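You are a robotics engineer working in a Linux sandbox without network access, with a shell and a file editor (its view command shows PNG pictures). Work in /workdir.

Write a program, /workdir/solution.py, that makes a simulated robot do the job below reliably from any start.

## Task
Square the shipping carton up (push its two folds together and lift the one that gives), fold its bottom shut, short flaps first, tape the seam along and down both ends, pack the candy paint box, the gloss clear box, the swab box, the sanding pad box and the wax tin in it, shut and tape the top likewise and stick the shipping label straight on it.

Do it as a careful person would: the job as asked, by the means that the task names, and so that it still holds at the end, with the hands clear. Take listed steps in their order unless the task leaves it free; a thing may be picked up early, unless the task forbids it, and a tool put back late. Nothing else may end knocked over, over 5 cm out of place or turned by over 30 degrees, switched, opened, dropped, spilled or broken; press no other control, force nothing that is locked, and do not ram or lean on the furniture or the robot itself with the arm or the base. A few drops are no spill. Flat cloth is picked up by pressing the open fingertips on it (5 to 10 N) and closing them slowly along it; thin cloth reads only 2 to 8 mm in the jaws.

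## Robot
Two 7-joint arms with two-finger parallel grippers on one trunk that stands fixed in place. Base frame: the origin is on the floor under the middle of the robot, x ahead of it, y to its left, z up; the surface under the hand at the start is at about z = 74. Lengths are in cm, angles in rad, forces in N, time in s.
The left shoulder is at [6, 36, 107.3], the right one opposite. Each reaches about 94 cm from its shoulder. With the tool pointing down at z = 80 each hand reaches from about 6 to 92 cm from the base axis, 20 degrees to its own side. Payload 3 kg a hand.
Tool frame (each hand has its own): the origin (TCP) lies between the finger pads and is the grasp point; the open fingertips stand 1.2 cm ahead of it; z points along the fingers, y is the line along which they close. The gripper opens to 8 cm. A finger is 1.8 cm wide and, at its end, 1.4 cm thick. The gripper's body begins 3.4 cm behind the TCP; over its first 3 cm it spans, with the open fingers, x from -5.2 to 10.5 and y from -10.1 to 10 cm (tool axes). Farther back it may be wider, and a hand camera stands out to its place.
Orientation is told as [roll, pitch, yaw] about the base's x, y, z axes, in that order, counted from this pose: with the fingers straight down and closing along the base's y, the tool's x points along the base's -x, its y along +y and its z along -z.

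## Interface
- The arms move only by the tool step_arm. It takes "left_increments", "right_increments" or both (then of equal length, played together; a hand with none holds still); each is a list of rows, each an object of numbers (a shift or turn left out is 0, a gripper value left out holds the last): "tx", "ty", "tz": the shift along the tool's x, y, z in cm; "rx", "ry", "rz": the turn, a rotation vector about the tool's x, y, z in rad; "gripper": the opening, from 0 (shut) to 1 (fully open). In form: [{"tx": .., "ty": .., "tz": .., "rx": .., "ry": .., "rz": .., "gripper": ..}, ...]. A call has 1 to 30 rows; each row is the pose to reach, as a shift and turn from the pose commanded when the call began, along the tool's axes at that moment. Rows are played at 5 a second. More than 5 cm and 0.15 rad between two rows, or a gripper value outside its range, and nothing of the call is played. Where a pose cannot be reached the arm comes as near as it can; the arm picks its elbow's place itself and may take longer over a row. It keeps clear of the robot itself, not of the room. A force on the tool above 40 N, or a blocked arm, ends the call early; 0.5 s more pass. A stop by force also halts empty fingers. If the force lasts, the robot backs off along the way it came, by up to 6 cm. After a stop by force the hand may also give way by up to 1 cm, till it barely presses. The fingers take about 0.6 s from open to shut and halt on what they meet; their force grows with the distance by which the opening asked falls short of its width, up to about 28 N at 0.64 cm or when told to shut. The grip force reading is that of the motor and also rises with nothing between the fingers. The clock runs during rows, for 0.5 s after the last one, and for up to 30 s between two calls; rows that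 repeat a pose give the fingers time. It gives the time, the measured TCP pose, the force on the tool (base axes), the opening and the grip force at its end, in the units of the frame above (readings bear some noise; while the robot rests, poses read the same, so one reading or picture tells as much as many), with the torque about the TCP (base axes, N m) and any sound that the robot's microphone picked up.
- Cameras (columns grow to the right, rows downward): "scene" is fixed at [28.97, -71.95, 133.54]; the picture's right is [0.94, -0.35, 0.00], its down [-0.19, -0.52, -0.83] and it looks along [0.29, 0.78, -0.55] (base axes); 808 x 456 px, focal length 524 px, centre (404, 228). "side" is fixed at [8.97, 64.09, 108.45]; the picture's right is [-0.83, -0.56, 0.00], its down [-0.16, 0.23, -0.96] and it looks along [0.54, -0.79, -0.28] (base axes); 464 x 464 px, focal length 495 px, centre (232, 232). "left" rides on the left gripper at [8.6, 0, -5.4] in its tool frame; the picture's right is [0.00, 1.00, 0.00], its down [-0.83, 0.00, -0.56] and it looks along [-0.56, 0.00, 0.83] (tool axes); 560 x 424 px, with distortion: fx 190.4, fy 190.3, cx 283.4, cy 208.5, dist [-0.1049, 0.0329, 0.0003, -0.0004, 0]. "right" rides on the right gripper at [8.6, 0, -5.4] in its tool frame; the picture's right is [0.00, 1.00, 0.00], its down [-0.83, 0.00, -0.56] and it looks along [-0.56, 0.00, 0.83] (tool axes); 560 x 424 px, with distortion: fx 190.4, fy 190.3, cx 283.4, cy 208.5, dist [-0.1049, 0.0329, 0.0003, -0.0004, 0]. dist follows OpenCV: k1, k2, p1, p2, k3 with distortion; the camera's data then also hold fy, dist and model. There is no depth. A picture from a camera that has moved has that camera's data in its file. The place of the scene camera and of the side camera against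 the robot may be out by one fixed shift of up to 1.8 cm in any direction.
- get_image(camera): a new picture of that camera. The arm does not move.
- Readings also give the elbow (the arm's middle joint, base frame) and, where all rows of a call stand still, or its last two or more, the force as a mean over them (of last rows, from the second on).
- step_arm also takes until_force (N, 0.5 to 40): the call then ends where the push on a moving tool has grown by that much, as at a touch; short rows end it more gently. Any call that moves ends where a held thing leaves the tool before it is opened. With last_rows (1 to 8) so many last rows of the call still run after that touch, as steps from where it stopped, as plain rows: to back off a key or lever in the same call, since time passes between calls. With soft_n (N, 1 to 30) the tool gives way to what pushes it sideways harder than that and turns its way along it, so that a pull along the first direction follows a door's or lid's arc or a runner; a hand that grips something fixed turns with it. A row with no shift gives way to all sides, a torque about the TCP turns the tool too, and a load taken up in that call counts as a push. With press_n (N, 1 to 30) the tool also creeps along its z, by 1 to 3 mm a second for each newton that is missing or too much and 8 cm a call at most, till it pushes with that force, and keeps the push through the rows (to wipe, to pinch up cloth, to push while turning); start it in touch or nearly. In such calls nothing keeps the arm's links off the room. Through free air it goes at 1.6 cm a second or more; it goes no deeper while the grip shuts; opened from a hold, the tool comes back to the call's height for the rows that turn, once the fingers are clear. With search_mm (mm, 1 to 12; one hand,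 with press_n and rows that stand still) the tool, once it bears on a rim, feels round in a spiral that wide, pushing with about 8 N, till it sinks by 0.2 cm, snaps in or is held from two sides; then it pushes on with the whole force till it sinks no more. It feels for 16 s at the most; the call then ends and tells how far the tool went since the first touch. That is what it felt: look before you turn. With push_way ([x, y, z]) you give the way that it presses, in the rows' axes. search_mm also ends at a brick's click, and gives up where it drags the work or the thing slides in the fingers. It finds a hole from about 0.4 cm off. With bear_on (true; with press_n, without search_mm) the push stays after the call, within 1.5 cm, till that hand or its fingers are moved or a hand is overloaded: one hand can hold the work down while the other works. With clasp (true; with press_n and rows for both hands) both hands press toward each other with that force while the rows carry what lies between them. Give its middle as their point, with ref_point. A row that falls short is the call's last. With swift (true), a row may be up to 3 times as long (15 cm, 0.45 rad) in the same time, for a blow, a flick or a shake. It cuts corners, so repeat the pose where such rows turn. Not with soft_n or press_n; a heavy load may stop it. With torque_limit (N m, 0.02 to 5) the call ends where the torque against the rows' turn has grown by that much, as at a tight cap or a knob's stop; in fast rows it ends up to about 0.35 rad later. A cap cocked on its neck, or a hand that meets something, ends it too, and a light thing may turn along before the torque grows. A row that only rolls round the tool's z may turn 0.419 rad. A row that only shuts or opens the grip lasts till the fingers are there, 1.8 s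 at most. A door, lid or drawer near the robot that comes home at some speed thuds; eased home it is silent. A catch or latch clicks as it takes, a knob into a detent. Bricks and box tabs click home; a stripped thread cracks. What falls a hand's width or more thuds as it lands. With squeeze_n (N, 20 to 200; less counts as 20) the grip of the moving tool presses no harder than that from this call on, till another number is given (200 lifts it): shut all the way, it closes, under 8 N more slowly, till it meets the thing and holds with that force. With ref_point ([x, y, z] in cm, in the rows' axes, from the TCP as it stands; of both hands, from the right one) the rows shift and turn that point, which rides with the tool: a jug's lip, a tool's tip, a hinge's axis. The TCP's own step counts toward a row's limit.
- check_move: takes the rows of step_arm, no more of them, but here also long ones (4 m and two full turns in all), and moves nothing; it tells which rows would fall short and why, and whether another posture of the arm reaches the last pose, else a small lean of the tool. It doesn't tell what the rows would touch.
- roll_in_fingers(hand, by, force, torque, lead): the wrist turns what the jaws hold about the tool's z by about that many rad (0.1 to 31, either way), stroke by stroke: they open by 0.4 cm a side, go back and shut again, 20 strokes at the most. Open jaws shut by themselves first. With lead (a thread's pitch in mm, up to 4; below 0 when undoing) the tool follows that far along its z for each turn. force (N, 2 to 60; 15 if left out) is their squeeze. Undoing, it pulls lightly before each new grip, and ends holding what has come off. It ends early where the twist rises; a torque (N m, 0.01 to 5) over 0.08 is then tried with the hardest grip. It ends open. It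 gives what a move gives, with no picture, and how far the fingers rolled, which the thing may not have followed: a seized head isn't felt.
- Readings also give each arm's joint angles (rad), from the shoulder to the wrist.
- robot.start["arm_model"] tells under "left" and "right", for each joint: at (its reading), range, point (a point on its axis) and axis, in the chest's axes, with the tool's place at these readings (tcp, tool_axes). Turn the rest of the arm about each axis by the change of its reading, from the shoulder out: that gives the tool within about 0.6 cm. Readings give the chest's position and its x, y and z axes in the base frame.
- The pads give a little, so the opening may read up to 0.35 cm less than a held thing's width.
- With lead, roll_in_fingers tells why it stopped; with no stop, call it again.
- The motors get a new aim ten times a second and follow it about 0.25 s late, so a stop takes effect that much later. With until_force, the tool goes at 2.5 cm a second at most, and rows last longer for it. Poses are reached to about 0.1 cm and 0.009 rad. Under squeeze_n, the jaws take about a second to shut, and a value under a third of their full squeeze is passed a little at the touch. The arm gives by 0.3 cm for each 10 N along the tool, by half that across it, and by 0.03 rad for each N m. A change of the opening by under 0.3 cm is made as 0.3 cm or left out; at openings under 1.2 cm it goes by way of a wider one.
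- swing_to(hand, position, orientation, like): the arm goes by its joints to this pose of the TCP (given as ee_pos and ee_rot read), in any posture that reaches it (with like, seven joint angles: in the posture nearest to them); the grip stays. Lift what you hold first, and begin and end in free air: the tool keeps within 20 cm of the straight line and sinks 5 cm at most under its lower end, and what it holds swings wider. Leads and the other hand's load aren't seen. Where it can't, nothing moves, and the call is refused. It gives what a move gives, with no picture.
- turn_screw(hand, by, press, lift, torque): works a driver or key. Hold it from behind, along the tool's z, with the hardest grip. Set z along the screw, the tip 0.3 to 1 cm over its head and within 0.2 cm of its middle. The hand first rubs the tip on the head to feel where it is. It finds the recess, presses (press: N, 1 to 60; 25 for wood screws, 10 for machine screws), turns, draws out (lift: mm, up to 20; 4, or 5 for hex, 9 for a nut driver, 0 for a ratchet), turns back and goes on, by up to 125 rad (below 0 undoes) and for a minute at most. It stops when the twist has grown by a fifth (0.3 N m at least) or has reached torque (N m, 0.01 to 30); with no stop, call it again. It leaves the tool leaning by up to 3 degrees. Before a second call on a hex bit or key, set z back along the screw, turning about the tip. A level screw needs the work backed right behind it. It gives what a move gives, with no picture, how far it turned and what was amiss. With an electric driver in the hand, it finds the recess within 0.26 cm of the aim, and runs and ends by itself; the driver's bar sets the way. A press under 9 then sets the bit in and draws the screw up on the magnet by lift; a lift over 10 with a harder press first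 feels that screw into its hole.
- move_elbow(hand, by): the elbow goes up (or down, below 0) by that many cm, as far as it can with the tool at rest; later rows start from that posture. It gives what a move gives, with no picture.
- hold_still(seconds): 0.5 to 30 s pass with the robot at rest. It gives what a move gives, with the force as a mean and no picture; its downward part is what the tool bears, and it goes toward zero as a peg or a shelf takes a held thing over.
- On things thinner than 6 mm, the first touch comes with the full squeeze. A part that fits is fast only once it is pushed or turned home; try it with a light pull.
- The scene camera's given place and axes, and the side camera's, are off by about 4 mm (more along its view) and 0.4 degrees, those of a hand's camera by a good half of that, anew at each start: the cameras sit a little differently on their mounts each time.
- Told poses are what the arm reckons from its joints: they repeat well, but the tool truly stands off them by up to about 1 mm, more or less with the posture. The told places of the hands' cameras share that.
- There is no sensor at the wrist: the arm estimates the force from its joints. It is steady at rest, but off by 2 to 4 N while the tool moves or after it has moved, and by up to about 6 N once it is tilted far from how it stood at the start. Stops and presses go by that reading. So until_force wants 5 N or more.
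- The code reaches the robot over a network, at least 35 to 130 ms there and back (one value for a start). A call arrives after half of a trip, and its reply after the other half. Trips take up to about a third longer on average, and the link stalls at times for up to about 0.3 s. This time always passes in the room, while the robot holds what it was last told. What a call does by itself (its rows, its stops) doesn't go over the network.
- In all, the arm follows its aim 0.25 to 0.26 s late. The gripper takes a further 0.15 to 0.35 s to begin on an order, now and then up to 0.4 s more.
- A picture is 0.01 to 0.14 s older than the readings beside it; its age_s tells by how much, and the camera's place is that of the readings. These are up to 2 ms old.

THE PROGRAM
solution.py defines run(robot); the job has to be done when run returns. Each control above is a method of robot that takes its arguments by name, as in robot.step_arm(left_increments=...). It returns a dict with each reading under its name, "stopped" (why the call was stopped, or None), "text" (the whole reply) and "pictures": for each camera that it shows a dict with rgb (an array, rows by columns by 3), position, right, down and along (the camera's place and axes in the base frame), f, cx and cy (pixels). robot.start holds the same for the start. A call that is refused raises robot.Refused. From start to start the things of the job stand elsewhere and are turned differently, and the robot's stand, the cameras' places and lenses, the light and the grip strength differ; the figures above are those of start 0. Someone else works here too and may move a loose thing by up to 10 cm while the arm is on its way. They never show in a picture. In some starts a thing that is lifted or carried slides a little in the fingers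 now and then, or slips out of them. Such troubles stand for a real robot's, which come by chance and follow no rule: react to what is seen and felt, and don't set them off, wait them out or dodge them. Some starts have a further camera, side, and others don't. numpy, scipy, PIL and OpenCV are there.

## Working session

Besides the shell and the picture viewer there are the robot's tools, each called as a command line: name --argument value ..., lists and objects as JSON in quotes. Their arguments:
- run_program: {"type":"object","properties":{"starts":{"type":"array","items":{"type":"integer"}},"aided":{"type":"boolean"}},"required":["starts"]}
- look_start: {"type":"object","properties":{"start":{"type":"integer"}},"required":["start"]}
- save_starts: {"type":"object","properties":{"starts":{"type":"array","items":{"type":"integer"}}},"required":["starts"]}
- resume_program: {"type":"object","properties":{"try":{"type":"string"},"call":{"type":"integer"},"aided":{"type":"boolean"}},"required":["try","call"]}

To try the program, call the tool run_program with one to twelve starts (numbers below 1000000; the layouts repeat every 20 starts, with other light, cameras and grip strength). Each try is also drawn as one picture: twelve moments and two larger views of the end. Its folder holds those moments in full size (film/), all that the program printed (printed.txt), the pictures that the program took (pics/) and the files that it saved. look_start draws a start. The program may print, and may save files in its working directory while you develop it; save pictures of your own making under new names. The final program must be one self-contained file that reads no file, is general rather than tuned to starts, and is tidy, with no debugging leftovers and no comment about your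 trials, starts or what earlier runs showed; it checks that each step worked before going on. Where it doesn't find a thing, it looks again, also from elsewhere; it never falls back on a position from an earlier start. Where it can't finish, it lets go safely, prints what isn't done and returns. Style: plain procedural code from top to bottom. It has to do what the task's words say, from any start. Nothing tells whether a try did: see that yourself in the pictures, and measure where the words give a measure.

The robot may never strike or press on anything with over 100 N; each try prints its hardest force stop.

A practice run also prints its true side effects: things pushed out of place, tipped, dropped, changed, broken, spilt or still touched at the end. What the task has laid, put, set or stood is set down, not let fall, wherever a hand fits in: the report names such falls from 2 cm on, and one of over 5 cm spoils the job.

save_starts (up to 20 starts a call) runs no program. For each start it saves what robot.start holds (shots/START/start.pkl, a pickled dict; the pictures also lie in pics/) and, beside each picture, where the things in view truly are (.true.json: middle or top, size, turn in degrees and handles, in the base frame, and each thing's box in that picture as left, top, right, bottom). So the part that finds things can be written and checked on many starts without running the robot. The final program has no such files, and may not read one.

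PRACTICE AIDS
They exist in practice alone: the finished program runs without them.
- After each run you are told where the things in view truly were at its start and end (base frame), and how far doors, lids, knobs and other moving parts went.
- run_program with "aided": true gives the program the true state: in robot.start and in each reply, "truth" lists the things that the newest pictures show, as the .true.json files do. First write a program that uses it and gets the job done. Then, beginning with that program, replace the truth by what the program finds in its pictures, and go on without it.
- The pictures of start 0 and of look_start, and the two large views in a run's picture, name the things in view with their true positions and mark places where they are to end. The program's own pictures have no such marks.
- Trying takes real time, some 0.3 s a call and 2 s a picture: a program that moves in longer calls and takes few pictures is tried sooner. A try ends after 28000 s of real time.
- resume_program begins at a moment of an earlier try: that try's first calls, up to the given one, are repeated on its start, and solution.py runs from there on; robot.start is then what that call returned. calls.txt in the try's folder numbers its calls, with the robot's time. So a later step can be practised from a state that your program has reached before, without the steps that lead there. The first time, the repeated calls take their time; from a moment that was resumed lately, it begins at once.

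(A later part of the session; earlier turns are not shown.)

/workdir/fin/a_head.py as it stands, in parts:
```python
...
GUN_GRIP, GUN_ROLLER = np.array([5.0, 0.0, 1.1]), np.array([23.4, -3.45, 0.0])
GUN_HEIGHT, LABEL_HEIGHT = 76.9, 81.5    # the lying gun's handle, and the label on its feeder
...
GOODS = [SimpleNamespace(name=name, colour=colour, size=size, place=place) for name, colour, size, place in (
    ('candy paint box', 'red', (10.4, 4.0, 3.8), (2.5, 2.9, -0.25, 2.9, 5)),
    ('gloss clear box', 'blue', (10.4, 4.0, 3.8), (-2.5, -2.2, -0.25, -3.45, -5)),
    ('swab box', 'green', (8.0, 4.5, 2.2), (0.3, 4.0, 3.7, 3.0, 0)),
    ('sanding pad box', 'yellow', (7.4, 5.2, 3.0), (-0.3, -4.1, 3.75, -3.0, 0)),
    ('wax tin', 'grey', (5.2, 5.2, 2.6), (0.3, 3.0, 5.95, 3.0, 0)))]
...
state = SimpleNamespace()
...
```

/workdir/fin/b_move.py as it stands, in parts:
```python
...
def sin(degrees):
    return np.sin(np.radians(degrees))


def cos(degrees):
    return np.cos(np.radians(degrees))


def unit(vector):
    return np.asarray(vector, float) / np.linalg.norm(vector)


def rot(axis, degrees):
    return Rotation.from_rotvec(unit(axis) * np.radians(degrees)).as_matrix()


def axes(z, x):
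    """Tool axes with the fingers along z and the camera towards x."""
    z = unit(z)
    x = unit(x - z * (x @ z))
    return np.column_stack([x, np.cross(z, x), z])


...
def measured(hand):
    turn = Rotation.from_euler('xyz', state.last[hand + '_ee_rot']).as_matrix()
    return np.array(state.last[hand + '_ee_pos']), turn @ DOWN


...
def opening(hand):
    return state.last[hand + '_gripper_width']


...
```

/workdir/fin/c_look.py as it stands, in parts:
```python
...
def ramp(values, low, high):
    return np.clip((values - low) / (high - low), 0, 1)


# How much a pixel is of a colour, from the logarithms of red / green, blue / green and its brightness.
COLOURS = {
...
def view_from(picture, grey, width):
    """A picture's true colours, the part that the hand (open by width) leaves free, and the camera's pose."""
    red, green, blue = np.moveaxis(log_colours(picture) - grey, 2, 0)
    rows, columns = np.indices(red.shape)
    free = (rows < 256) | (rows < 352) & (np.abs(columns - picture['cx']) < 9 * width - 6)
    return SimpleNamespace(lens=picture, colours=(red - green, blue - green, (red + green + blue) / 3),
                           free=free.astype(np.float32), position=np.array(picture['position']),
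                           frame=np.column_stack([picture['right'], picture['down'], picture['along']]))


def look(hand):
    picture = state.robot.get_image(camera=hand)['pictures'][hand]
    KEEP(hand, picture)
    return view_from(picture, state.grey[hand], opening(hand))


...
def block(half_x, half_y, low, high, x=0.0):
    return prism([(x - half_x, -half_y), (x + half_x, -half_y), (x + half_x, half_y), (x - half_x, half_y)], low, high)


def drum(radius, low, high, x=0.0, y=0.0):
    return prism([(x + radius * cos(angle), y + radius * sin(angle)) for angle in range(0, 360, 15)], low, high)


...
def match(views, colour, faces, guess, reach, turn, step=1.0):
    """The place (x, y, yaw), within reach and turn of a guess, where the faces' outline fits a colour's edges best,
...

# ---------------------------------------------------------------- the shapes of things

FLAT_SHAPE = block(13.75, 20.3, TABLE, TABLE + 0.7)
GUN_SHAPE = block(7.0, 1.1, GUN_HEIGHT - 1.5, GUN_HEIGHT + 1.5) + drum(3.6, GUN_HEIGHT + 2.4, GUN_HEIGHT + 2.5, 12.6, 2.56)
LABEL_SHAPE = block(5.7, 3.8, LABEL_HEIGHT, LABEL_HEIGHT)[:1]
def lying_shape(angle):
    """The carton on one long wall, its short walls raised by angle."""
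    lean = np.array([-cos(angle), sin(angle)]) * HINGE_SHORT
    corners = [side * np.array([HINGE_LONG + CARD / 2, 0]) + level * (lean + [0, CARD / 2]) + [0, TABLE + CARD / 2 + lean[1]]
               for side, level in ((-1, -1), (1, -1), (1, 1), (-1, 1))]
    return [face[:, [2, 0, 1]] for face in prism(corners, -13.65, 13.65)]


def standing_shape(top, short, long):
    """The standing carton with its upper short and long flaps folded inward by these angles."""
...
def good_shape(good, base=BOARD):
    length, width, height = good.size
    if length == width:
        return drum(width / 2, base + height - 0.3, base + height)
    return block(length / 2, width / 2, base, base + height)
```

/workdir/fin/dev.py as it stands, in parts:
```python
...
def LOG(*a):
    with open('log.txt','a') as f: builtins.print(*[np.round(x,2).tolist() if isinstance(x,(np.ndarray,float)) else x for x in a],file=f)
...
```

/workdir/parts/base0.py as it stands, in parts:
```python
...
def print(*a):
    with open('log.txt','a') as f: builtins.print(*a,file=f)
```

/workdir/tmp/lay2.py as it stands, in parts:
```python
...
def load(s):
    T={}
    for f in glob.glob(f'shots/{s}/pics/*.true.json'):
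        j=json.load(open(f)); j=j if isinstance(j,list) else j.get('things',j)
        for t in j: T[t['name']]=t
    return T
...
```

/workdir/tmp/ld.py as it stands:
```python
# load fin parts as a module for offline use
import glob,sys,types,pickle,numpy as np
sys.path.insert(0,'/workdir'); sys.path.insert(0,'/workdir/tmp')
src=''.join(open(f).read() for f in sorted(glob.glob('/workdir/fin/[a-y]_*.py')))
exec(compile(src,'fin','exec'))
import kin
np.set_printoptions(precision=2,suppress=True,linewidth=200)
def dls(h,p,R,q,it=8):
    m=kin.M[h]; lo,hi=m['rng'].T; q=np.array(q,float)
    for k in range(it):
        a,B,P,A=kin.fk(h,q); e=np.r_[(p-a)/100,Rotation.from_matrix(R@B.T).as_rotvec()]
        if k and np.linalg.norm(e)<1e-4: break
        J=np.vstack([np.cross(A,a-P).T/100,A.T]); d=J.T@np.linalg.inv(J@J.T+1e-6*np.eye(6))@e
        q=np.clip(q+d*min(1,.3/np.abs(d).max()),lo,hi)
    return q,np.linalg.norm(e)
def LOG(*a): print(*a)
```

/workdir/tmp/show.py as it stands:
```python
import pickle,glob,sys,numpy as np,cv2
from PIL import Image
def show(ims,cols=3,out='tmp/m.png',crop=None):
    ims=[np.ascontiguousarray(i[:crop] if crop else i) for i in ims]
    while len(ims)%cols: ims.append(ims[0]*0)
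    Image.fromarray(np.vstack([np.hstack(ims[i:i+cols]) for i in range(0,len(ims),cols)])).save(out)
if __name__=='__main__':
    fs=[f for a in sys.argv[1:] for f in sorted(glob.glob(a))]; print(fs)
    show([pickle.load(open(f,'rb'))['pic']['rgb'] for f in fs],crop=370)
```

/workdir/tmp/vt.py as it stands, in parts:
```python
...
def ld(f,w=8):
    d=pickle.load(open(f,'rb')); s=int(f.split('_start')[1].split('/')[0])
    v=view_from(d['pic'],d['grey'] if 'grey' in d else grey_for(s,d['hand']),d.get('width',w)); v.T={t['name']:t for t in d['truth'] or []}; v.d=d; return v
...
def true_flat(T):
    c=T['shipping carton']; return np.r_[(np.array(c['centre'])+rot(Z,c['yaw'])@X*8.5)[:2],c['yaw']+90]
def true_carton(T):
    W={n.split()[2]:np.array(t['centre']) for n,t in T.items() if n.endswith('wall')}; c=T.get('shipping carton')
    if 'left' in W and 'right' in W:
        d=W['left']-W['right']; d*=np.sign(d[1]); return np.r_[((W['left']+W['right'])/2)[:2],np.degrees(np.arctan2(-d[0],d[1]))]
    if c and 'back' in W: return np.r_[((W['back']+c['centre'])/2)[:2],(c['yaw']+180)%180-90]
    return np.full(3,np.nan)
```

View /workdir/tmp/m.png

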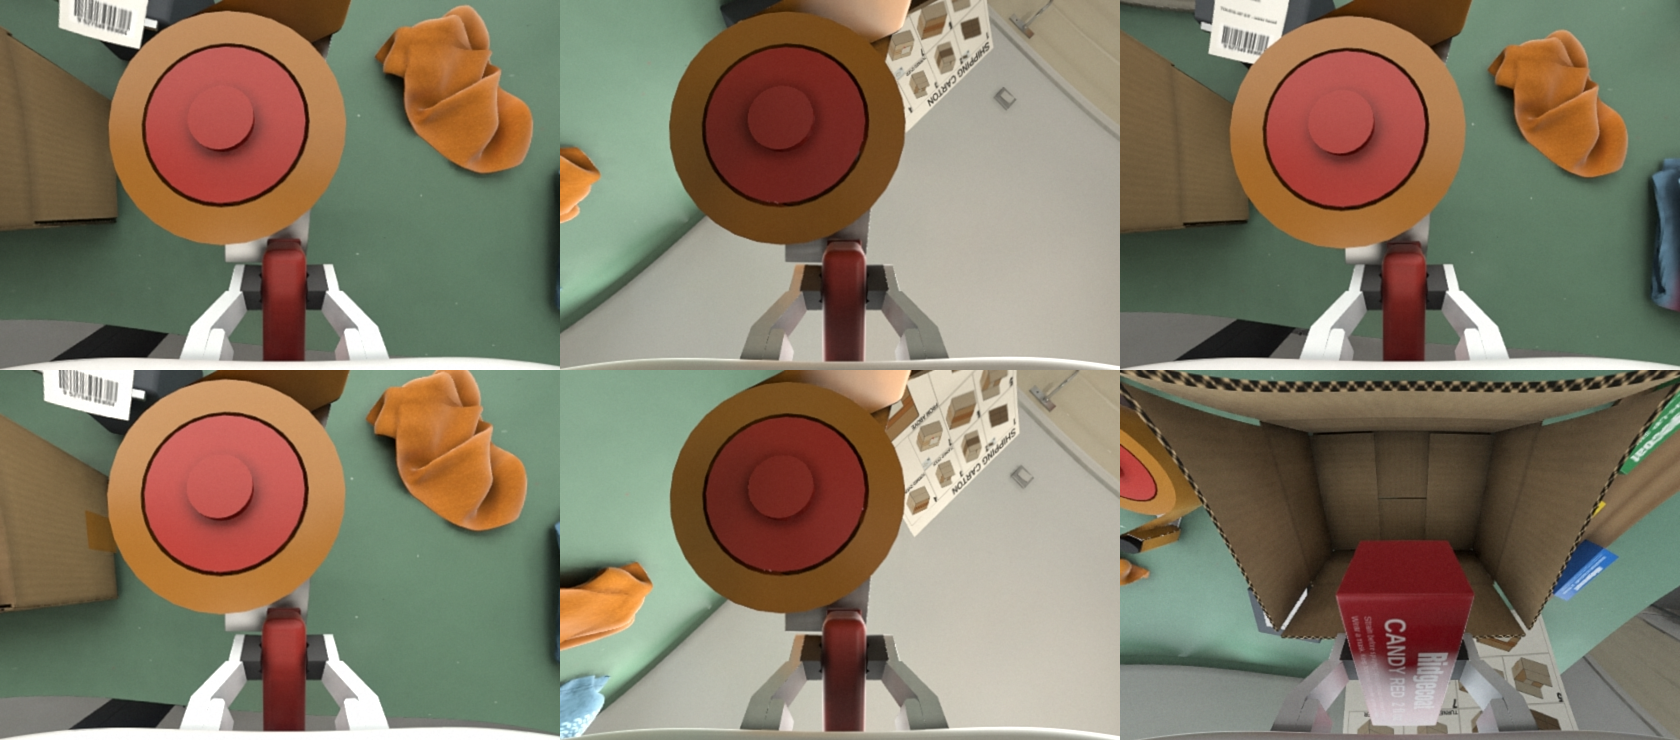

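```bash
cd /workdir; python3 - <<'E'
s=open('fin/c_look.py').read()
i=s.index('# ---------------------------------------------------------------- the shapes of things')
s=s[:i]+'''def in_fingers(hand, colour, faces, expected):
    """The pose of a held thing in the tool's frame, which may have slid and turned between the pads, or None."""
    view, (tcp, tool) = look(hand, 8), measured(hand)
    plane = np.column_stack([Z, X, Y])
    view.position, view.frame = (view.position - tcp) @ tool @ plane, (tool @ plane).T @ view.frame
    offset, turn = expected
    place, quality = match([view], colour, [(face @ turn.T + offset) @ plane for face in faces], (0, 0, 0), 3, 30, 0.5)
    LOG('in fingers', colour, place, quality, opening(hand))
    slid = rot(Y, place[2])
    return (slid @ offset + plane[:, :2] @ place[:2], slid @ turn) if quality > CLEAR else None


'''+s[i:]
s=s.replace('''def look(hand):
    picture = state.robot.get_image(camera=hand)['pictures'][hand]
    KEEP(hand, picture)
    return view_from(picture, state.grey[hand], opening(hand))''','''def look(hand, width=None):
    picture = state.robot.get_image(camera=hand)['pictures'][hand]
    KEEP(hand, picture)
    return view_from(picture, state.grey[hand], width or opening(hand))''')
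s=s.replace("GUN_SHAPE = block(7.0, 1.1, GUN_HEIGHT - 1.5, GUN_HEIGHT + 1.5) + drum(3.6, GUN_HEIGHT + 2.4, GUN_HEIGHT + 2.5, 12.6, 2.56)","GUN_SHAPE = block(6.9, 1.1, -1.5, 1.5) + drum(3.6, 2.4, 2.5, 12.6, 2.56)")
s=s.replace("# How much a pixel","CLEAR = 0.33    # the share of a thing's outline that has to show\n\n# How much a pixel")
s=s.replace("    free = (rows < 256) | (rows < 352) & (np.abs(columns - picture['cx']) < 9 * width - 6)\n","    free = (rows > 3) & (rows < 256) | (rows < 352) & (rows > 3) & (np.abs(columns - picture['cx']) < 9 * width - 6)\n")
open('fin/c_look.py','w').write(s)
E
cat > tmp/g6.py <<'E'
exec(open('/workdir/tmp/vt.py').read())
ims=[]
grip = axes([sin(35), 0, -cos(35)], X); nominal=-grip.T @ GUN_GRIP, grip.T
for f in sorted(glob.glob('/workdir/runs/0[45][73]_start4/v*heldgun*.pkl')):
    v=ld(f); look=lambda h,w: v; measured=lambda h: v.d['tool']; opening=lambda h:0
    t0=time.time()
    for st in (nominal,(nominal[0]+[1,0,-1],rot(Y,12)@nominal[1])):
        v=ld(f); o,R=in_fingers('right','red',GUN_SHAPE,st)
        g=v.T['red tape gun']; p,T=v.d['tool']; h=T.T@(np.array(g['handles'][0])-p); d=T.T@(np.array(g['centre'])-p)-h
        u=unit([d[0],0,d[2]]); Rt=np.column_stack([u,-Y,np.cross(u,-Y)]); h[1]=0
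        print('   roller err',Rt.T@((o+R@GUN_ROLLER)-(h+Rt@GUN_ROLLER)),'true-nominal',Rt.T@((h+Rt@GUN_ROLLER)-(nominal[0]+nominal[1]@GUN_ROLLER)),time.time()-t0)
for i,f in enumerate(sorted(glob.glob('/workdir/runs/053_start4/v*_held_left.pkl'))):
    g=GOODS[i]; v=ld(f); side=1 if g.place[1]>=0 else -1; off=g.place[3]-g.place[1]; depth=min(1.2,g.size[2]-1.7)
    R=axes(-Z,-side*X); exp=R.T@-(X*off+Z*(g.size[2]-depth)),R.T
    r=in_fingers('left',g.colour,good_shape(g,0),exp)
    p,T=v.d['tool']; print(g.name, r and (p+T@(r[0]+r[1]@Z*g.size[2]/2)-v.T[g.name]['centre']), p+T@(exp[0]+exp[1]@Z*g.size[2]/2)-v.T[g.name]['centre'])
    ims.append(v.lens['rgb'])
for f in sorted(glob.glob('/workdir/runs/053_start4/v*_packed_left.pkl')): ims.append(ld(f).lens['rgb'])
show(ims,5,crop=370)
E
python3 tmp/g6.py
```

```text
in fingers red [ 0.34 -0.12  2.65] 0.9349599 0
   roller err [0.07 0.   0.53] true-nominal [ 0.05  0.   -0.04] 0.15921354293823242
in fingers red [ 2.12 -1.75 -9.53] 0.93432575 0
   roller err [0.07 0.   0.48] true-nominal [ 0.05  0.   -0.04] 0.31567811965942383
in fingers red [0.28 0.25 1.76] 0.73205405 0
   roller err [0.41 0.   0.56] true-nominal [-0.02  0.   -0.07] 0.1623215675354004
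in fingers red [  1.09  -1.19 -14.81] 0.75721747 0
   roller err [ 0.12  0.   -0.05] true-nominal [-0.02  0.   -0.07] 0.3141627311706543
in fingers red [ 0.44 -0.41  2.79] 0.93063027 0
   roller err [0.09 0.   0.37] true-nominal [-0.14  0.   -0.07] 0.15501761436462402
in fingers red [ 2.22 -2.   -9.09] 0.93133396 0
   roller err [0.09 0.   0.43] true-nominal [-0.14  0.   -0.07] 0.3117251396179199
in fingers red [ 0.31 -0.09  2.65] 0.9149933 0
   roller err [0.06 0.   0.29] true-nominal [0.08 0.   0.25] 0.149810791015625
in fingers red [ 2.09 -1.72 -9.68] 0.9186488 0
   roller err [0.06 0.   0.18] true-nominal [0.08 0.   0.25] 0.30144834518432617
in fingers red [0.25 0.28 1.76] 0.79522836 0
   roller err [0.41 0.   0.63] true-nominal [-0.01  0.   -0.11] 0.15767145156860352
in fingers red [  2.    -1.34 -10.27] 0.7993661 0
   roller err [0.42 0.   0.64] true-nominal [-0.01  0.   -0.11] 0.3099641799926758
in fingers red [ 1.5  -0.12 24.95] 0.5801852 0
candy paint box [-0.09 -0.03 -1.41] [ 0.07 -0.01  0.03]
in fingers blue [-0.03  0.06  1.29] 0.80216676 0
gloss clear box [ 0.1  -0.01  0.07] [ 0.02 -0.02  0.01]
in fingers green [ 1.91 -0.09 36.62] 0.56983036 0
swab box [-0.27 -0.08 -2.37] [0.18 0.01 0.01]
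in fingers yellow [ 0.19 -0.25 -2.44] 0.75039315 0
sanding pad box [-0.26 -0.09 -0.16] [-0.   -0.05 -0.02]
in fingers grey [ 2.75 -2.56 13.02] 0.24226429 0
wax tin None [0.   0.02 0.07]
```

View /workdir/tmp/m.png

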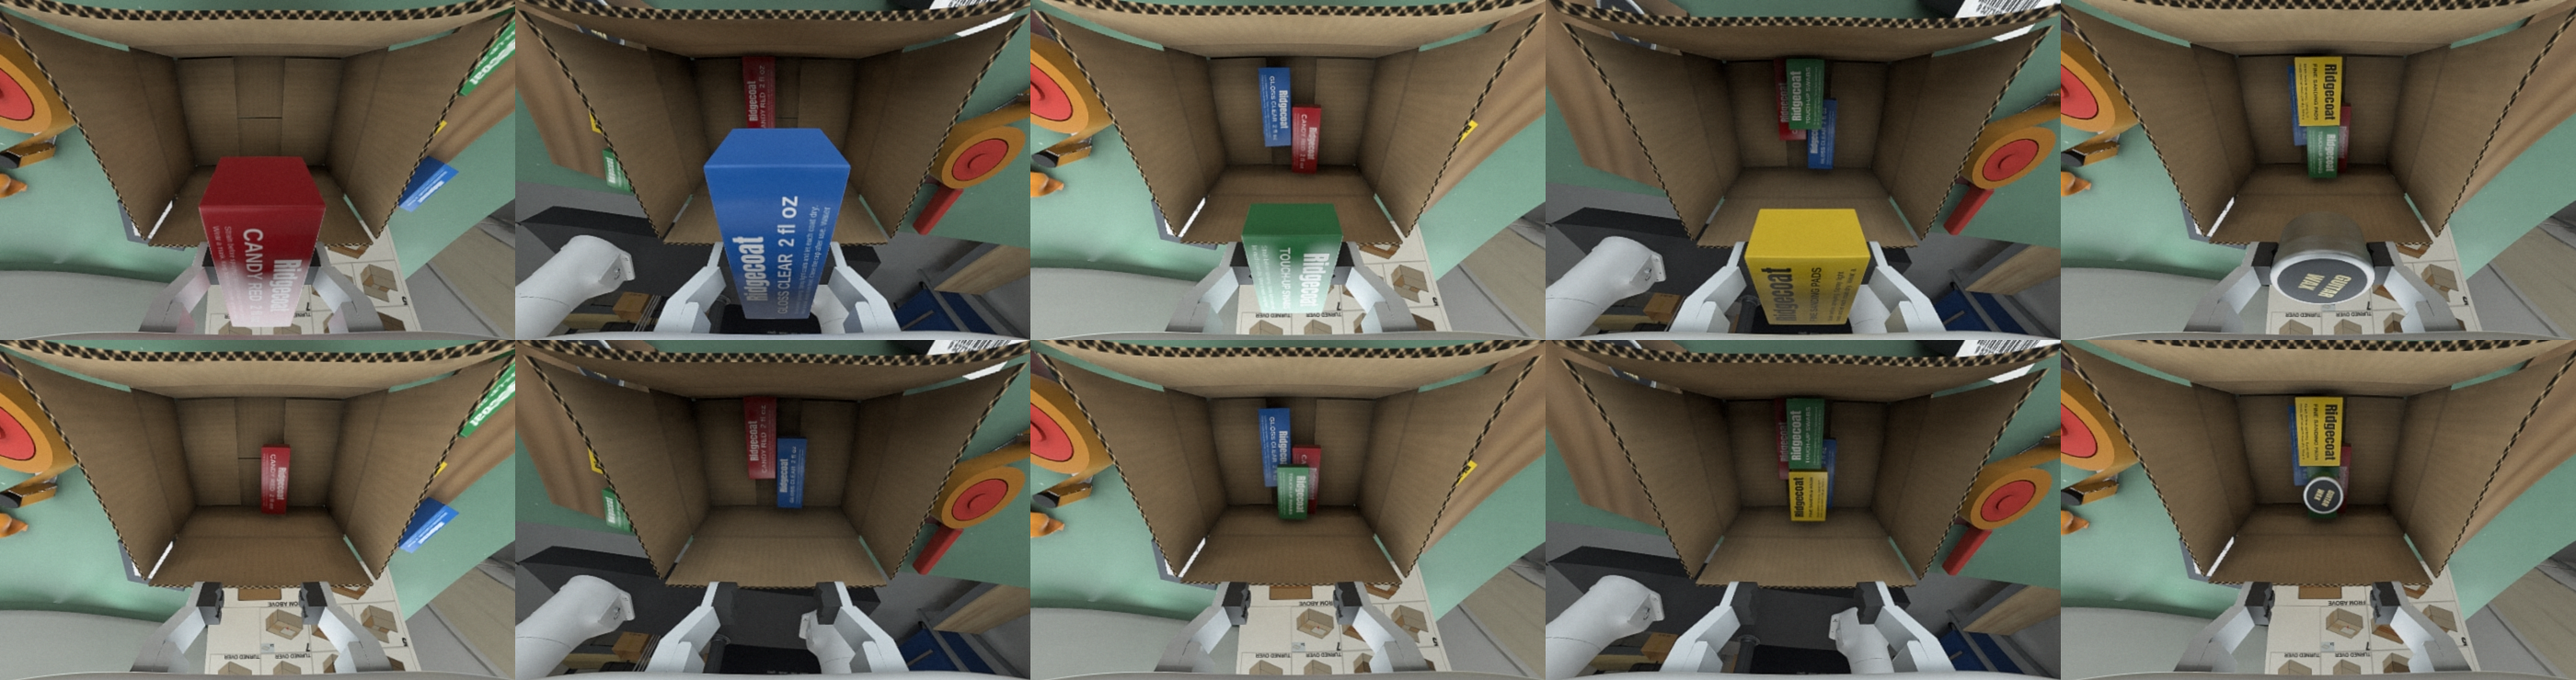

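```bash
cd /workdir; cat > tmp/g7.py <<'E'
exec(open('/workdir/tmp/vt.py').read())
def pair(pat): return [ld(f) for f in sorted(glob.glob('/workdir/runs/'+pat))]
ims=[]
for pat,top in (('047_start4/v*Bopen*',92.9),('047_start4/v*Bshort*',92.9),('047_start4/v*Blong*',92.9),('050_start4/v*Btaped*',92.9),('050_start4/v*upright*',84.5),('053_start4/v*Tshort*',84.5),('053_start4/v*Tlong*',84.5)):
    V=pair(pat); tr=true_carton(V[0].T); out=pat+' '
    for sh,lo in ((0,0),(90,0),(90,25),(90,48),(90,70),(90,90)):
        p,q=match(V,'card',standing_shape(top,sh,lo),(51,-10,10),3,8); out+=f' | {q:.2f} {p-tr}'
    print(out)
    if 'taped' in pat:
        for v in V:
            r,b,l=v.colours; ims+=[v.lens['rgb'],np.repeat((ramp(r-b,0.2,1.2)*255).astype(np.uint8)[...,None],3,2)]
V=pair('047_start4/v*lying*'); tr=true_carton(V[0].T)
for a in (2,30,50,70,80,85,90,95,100):
    t0=time.time(); p,q=match(V,'card',lying_shape(a),(44.5,-12,0),6,10); print(a,p-tr,q,time.time()-t0)
for f in sorted(glob.glob('/workdir/runs/04[36]_start*/v*flat*')):
    v=ld(f); tr=true_flat(v.T)
    for sh in (FLAT_SHAPE,lying_shape(2),lying_shape(30)):
        t0=time.time(); p,q=match([v],'card',sh,(45,-15,0),12,35,1.5); print(p-tr,round(q,2),round(time.time()-t0,1),end=' | ')
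    print()
show(ims,2,crop=370)
E
python3 tmp/g7.py
```

```text
047_start4/v*Bopen*  | 0.42 [-0.04 -0.44 -0.62] | 0.35 [ 0.02 -0.57 -0.03] | 0.21 [ 0.02 -0.51  0.33] | 0.22 [-0.01 -0.57  0.33] | 0.24 [-0.01 -0.54  0.56] | 0.26 [-0.01 -0.54  0.56]
047_start4/v*Bshort*  | 0.38 [-0.04 -0.06  0.08] | 0.45 [-0.01  0.04 -0.04] | 0.27 [-0.01 -0.02 -0.16] | 0.27 [-0.04 -0.02 -0.04] | 0.29 [-0.04 -0.02 -0.04] | 0.33 [-0.04 -0.02 -0.28]
047_start4/v*Blong*  | 0.27 [-0.19 -0.05 -0.28] | 0.28 [-0.22 -0.02 -0.04] | 0.26 [-0.25 -0.05  0.08] | 0.41 [-0.22 -0.08 -0.04] | 0.39 [-0.22 -0.05 -0.16] | 0.41 [-0.22 -0.05 -0.16]
050_start4/v*Btaped*  | 0.28 [-0.14 -0.09 -0.43] | 0.34 [-0.14 -0.09 -0.43] | 0.31 [-0.08 -0.03 -0.67] | 0.44 [-0.11 -0.06 -0.43] | 0.46 [-0.11 -0.06 -0.43] | 0.51 [-0.11 -0.06 -0.43]
050_start4/v*upright*  | 0.52 [-0.13  0.   -0.28] | 0.46 [-0.07  0.03 -0.28] | 0.30 [-0.04  0.   -0.28] | 0.31 [-0.04  0.   -0.28] | 0.34 [-0.04  0.   -0.28] | 0.36 [-0.04  0.   -0.28]
053_start4/v*Tshort*  | 0.45 [-0.11 -0.04 -0.29] | 0.51 [-0.11  0.02 -0.17] | 0.33 [-0.08 -0.01 -0.17] | 0.32 [-0.08 -0.01 -0.29] | 0.35 [-0.08 -0.01 -0.29] | 0.40 [-0.08 -0.01 -0.29]
053_start4/v*Tlong*  | 0.28 [-0.01 -0.03 -0.05] | 0.29 [-0.04  0.    0.07] | 0.31 [-0.07  0.    0.19] | 0.48 [-0.1  -0.03  0.19] | 0.47 [-0.1  -0.06  0.07] | 0.51 [-0.1  -0.03  0.07]
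2 [-0.01  8.51 -0.07] 0.17307225 0.12481403350830078
30 [-0.04  4.6  -0.82] 0.19253354 0.11765527725219727
50 [ 0.02  1.01 -1.75] 0.22680297 0.10876059532165527
70 [ 0.08  1.1  -2.1 ] 0.18100215 0.11278796195983887
80 [ 0.02 -1.49  0.28] 0.35561648 0.11755132675170898
85 [-0.04 -0.65  0.76] 0.4119789 0.11843490600585938
90 [-0.08 -0.12 -0.1 ] 0.452462 0.12109112739562988
95 [-0.04  0.41 -0.66] 0.40300882 0.11610937118530273
100 [ 0.05  1.29 -0.55] 0.36304846 0.1190958023071289
[-0.13 -0.24 -0.77] 0.57 0.1 | [ 0.06  0.42 -0.72] 0.5 0.2 | [ 0.24  0.47 -0.66] 0.33 0.1 | 
[-0.03 -0.29 -0.1 ] 0.61 0.1 | [-0.12 -0.48  0.03] 0.5 0.2 | [0.72 0.55 0.89] 0.29 0.1 | 
[ 0.64 -0.37  0.05] 0.59 0.2 | [ 0.59 -0.55  0.02] 0.52 0.2 | [ -4.15  -6.88 -19.59] 0.19 0.1 | 
[ 0.72 -0.56  0.11] 0.6 0.1 | [ 0.62 -0.84  0.21] 0.49 0.2 | [1.33 0.33 1.  ] 0.32 0.2 | 
[-0.12 -0.25 -0.5 ] 0.58 0.1 | [-0.17 -0.4  -0.51] 0.49 0.2 | [0.06 0.64 0.05] 0.34 0.2 | 
[ 0.02 -0.32  0.  ] 0.61 0.1 | [-0.02 -0.5   0.11] 0.5 0.2 | [0.82 0.57 0.89] 0.31 0.1 | 
```

View /workdir/tmp/m.png

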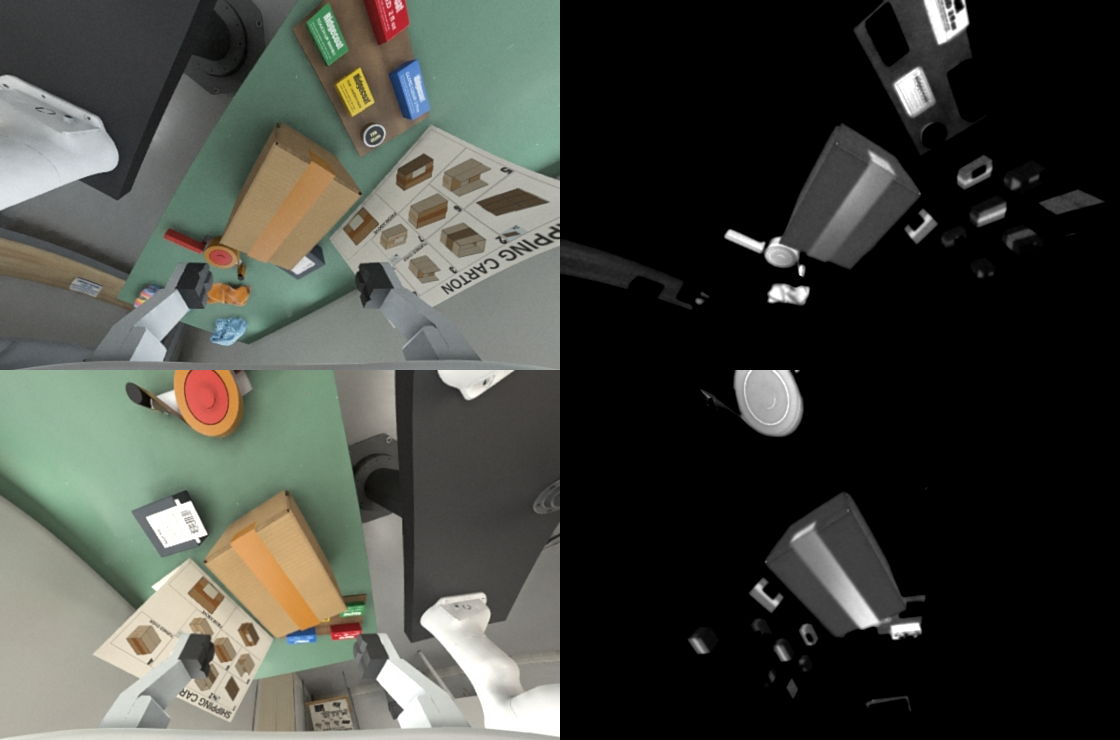

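```bash
cd /workdir; cut -c1-230 runs/053_start4/log.txt | tail -22; cut -c1-230 runs/047_start4/log.txt | tail -14; cat tmp/ret.py | head -40; python3 -c "
import pickle;d=pickle.load(open('shots/0/start.pkl','rb'));print(d.keys());print(d['arm_model']['right']['range']);print(d['pictures']['left'].keys())"
```

```text
sanding pad box 4.97
True L[0.4, -1.2, 1.2] R[0.5, -0.6, -0.1] -> [-0.3, -4.06, 5.2] 10.0 1 th [89.6] c [59.5, -8.6, 79.2] yaw -80.0 tilt 90 L[0.2, -1.9, -0.1] R[0.8, -0.2, -0.1]
cand [2.9, 2.2, 2.5] y10.0 t7 | glos [-1.9, -2.4, 2.5] y11.0 t6 | swab [3.8, 0.1, 5.5] y10.0 t1 | sand [-4.1, -0.3, 5.9] y10.0 t1 | wax  [11.3, 21.0, 2.1] y-104.0 t0
wax tin 5.05
True L[0.7, -1.5, 0.1] R[0.2, 0.5, -0.8] -> [0.28, 3.04, 7.2] -14.0 1 th [89.6] c [59.5, -8.6, 79.2] yaw -80.0 tilt 90 L[1.0, -1.5, 0.9] R[0.3, 0.6, -0.8]
cand [2.9, 2.2, 2.5] y10.0 t7 | glos [-1.9, -2.4, 2.5] y11.0 t6 | swab [3.8, 0.1, 5.5] y10.0 t1 | sand [-4.1, -0.3, 5.9] y10.0 t1 | wax  [3.0, 0.3, 7.9] y-14.0 t1
cand [2.9, 2.2, 2.5] y10.0 t7 | glos [-1.9, -2.4, 2.5] y11.0 t6 | swab [3.8, 0.1, 5.5] y10.0 t1 | sand [-4.1, -0.3, 5.9] y10.0 t1 | wax  [3.0, 0.3, 7.9] y-14.0 t1
cand [2.9, 2.2, 2.5] y10.0 t7 | glos [-1.9, -2.4, 2.5] y11.0 t6 | swab [3.8, 0.1, 5.5] y10.0 t1 | sand [-4.1, -0.3, 5.9] y10.0 t1 | wax  [3.0, 0.3, 7.9] y-14.0 t1
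Topen th [89.6] c [59.5, -8.6, 79.2] yaw -80.0 tilt 90 L[-0.1, -0.5, 0.5] R[0.1, -0.2, 0.1] bT=0.2 fT=0.2 lB=89.9 lT=0.0 rB=89.9 rT=-0.0 [0.4, -0.12, 0.37, 2.19, 0.04, 1.06, -0.11] [0.23, -0.38, 0.09, 2.46, 0.04, 1.06, -0.92]
short L[1.1, -5.3, 6.0] R[-0.9, 3.1, 4.2] [0.31, 0.45, 0.37, 2.36, 0.71, 0.13, 0.09] [0.12, 0.37, 0.09, 2.37, 0.73, 0.5, -0.63]
Tshort th [89.6] c [59.6, -8.8, 79.2] yaw -80.0 tilt 90 L[0.2, -0.9, 1.2] R[0.4, 0.2, -1.2] bT=0.2 fT=0.2 lB=89.8 lT=89.2 rB=89.8 rT=86.2 [0.48, -0.12, 0.3, 2.19, 0.04, 1.06, -0.1] [0.23, -0.38, 0.09, 2.46, 0.04, 1.05, -0.91]
long L[-4.9, -1.0, 8.6] R[7.5, 0.0, 7.5] [0.27, 0.61, 0.74, 2.05, -1.14, 0.79, 0.39] [-0.16, 0.82, 0.72, 1.65, -0.42, 1.23, -1.04]
Tlong th [89.6] c [59.4, -9.0, 79.2] yaw -80.0 tilt 90 L[-0.7, -0.8, 1.3] R[-1.4, 0.9, -0.5] bT=47.3 fT=46.6 lB=89.7 lT=89.2 rB=89.7 rT=87.4 [0.37, -0.13, 0.4, 2.19, 0.06, 1.06, -0.12] [0.21, -0.38, 0.1, 2.46, 0.04, 1.06, -0.92]
gun 34.49 [4.93, 0.0, 1.01] 1.7 2.19
gun 35.47 [5.01, 0.0, 1.05] 1.71 2.19
(-13.9, -0.4, 45) [-0.1, -13.54, -0.72] heard: rip, rip L[0.6, -0.8, 15.3] R[0.6, -5.2, -3.8] [0.0, -0.0, 0.0] bT=90.3 fT=90.3 lT=90.0 rB=89.7 rT=90.0
(-3, 1.6, 0) [0.04, -2.89, 1.24] heard: rip, rip, rip L[1.1, -2.0, 14.4] R[-0.3, -2.6, 15.1] [0.0, 0.0, -0.0] bT=90.3 fT=90.3 lT=90.2 rB=89.7 rT=90.1
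(11.3, 1.6, -45) [0.08, 9.58, 0.33] heard: rip, rip, rip L[-1.5, -1.6, 1.0] R[-0.5, -1.7, 9.3] [-0.1, 0.3, -0.0] bT=90.3 fT=90.3 lT=90.2 rB=89.7 rT=90.2
(14, -5.5, -72) [0.02, 13.53, -5.55] heard: rip, rip, snap, rip L[-4.5, 0.2, 20.9] R[-1.1, 3.9, -1.1] [-0.0, 0.0, 0.1] bT=90.2 fT=90.3 lT=90.2 rB=89.7 rT=90.1
(14.4, -5.55, -36) [0.04, 13.91, -5.64] heard: snap L[-3.9, -0.8, 20.7] R[-1.2, 3.8, -2.9] [-0.0, -0.0, 0.1] bT=90.2 fT=90.3 lT=90.1 rB=89.7 rT=90.0
EXC _answer:raise Refused(got["refused"]) < call:return self._answer() < swing:take_reply(state.robot.swing_to(hand=hand, position=pose[0]. < travel:swing(hand, pose, end) Refused('it found no way there; nothing moved')
left_ee_pos: [48.03, 36.0, 106.0] | left_ee_rot: [0.003, 0.0, -0.003] | left_wrist_force: [0.5, -1.6, 1.1] | left_joint angles: [0.024, -0.374, -0.021, 2.494, -0.014, 1.021, 0.009] | right_ee_pos: [46.51, -46.51, 99.05] | right_ee
Bshort th [89.9] c [42.4, -11.6, 87.6] yaw -80.0 tilt 90 L[-0.2, -1.1, 0.6] R[-0.3, 0.6, 0.1] bB=0.1 fB=0.1 lB=89.5 lT=0.0 rB=86.8 rT=-0.0 [0.4, -0.41, 0.32, 2.35, 0.14, 1.2, -0.21] [0.18, -0.56, -0.02, 2.49, -0.01, 1.21, -1.03]
long L[-6.3, -2.8, 8.4] R[5.7, -0.8, 6.7] [0.28, 0.38, 0.74, 2.09, -0.87, 0.81, 0.2] [-0.18, 0.69, 0.78, 1.63, -0.34, 1.36, -1.07]
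Blong th [89.8] c [42.7, -11.6, 87.6] yaw -80.0 tilt 90 L[1.7, -0.9, 0.7] R[1.2, -0.3, 0.8] bB=49.0 fB=48.6 lB=89.4 lT=0.0 rB=87.4 rT=-0.0 [0.37, -0.42, 0.35, 2.35, 0.15, 1.2, -0.22] [0.15, -0.56, 0.01, 2.49, 0.0, 1.22, -1.05]
gun 35.3 [4.94, 0.0, 1.04] 1.71 2.19
gun 35.36 [5.01, 0.0, 1.06] 1.79 2.19
(-13.9, -0.4, 45) [0.06, -13.4, -0.82] heard: rip, rip L[-1.5, 0.1, 15.3] R[-0.2, -5.2, -3.1] [-0.1, 0.1, -0.0] bB=90.3 fB=90.3 lB=90.4 lT=0.0 rB=90.4
(-3, 1.6, 12) [0.13, -2.67, 1.25] heard: rip, rip, rip L[0.5, -1.8, 11.9] R[-0.6, -1.9, 5.6] [-0.0, 0.1, 0.0] bB=90.3 fB=90.3 lB=90.4 lT=0.0 rB=90.3
(11.3, 1.6, -45) [0.24, 8.45, -0.52] heard: rip, rip, rip L[0.1, -2.0, 0.9] R[0.4, -2.3, 11.1] [-0.4, 0.5, 0.0] bB=90.3 fB=90.3 lB=90.4 lT=0.0 rB=90.3
(14, -5.5, -72) [-0.09, 13.53, -5.61] heard: ripheard: rip, rip L[-0.7, 1.1, 21.1] R[0.0, 3.8, -1.6] [-0.2, 0.1, -0.0] bB=90.3 fB=90.3 lB=90.3 lT=0.0 rB=90.3
(14.4, -5.55, -36) [0.08, 14.02, -5.64] heard: snap L[-0.1, 0.8, 20.9] R[-2.2, 4.2, -2.2] [-0.2, 0.0, 0.0] bB=90.3 fB=90.3 lB=90.2 lT=0.0 rB=90.1
gun 35.25 [5.13, 0.0, 1.09] 1.72 2.19
!! stopped in row 7 (right hand): the force on the tool passed its limit at 40 N (the readings are from after the stop); the commanded pose is now the measured one []
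EXC follow:raise Trouble('a move ended early: ' + (stop or 'out of reac < move:return follow([{hand: pose}], **options) < put_gun_back:move('right', shifted(holding_gun(*rest), Z * 1.5), step=2) < close:put_gun_back(rest) Trouble(
left_ee_pos: [62.06, 45.02, 110.0] | left_ee_rot: [-0.002, -0.002, -0.002] | left_wrist_force: [0.2, -1.7, 0.6] | left_joint angles: [-0.176, 0.038, 0.016, 1.946, 0.002, 1.157, -0.162] | right_ee_pos: [44.92, -46.91, 80.11] | righ
exec(open('tmp/ld.py').read()); exec(open('parts/am.py').read())
state.arms=ARM0; state.last={'chest position':np.array([0,0,107.31])}
g=np.array([[cos(35.47),0,sin(35.47)],[0,-1,0]]); G=np.column_stack([g[0],g[1],np.cross(g[0],g[1])]); state.gun=-G@np.array([5.01,0,1.05]),G
def sim(start,pose,posture,rise):
    hand='right'; start=np.array(start); origin=arm_pose(hand,start)[0][0]
    end=joints_for(hand,np.array(POSTURES[f'{hand} {posture}']),*pose)
    hops=max(1,int(np.ceil(np.abs(end-start).max()/0.8))); Q=[start]
    for share in np.arange(1,hops)/hops:
        Q.append(joints_for(hand,start+(end-start)*share,origin+(pose[0]-origin)*share+Z*rise*sin(180*share)))
    Q.append(end)
    for a,b in zip(Q,Q[1:]):
        for s in (0,.5):
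            q=a+(b-a)*s; p,R=arm_pose(hand,q)[0]
            print(q,p,'roller',p+R@(state.gun[0]+G@GUN_ROLLER),'heel',p+R@(state.gun[0]+G@[-7,0,0]))
    print(end); return end
rest=np.array([41.,-47,76.9]),rot(Z,5)
dict_keys(['stopped', 'text', 'time_s', 'left_ee_pos', 'left_ee_rot', 'left_wrist_force', 'left_ft_torque', 'left_gripper_width', 'left_gripper_force', 'left_joint angles', 'left_elbow', 'right_ee_pos', 'right_ee_rot', 'right_wrist_force', 'right_ft_torque', 'right_gripper_width', 'right_gripper_force', 'right_joint angles', 'right_elbow', 'chest position', 'chest axes', 'pictures', 'arm_model'])
[[-2.86234, 2.86234], [-1.72788, 1.72788], [-2.86234, 2.86234], [0.10472, 3.03687], [-2.86234, 2.86234], [-0.57596, 3.12414], [-3.64774, 2.07694]]
dict_keys(['position', 'right', 'down', 'along', 'f', 'cx', 'cy', 'fy', 'dist', 'model', 'age_s', 'rgb'])
```

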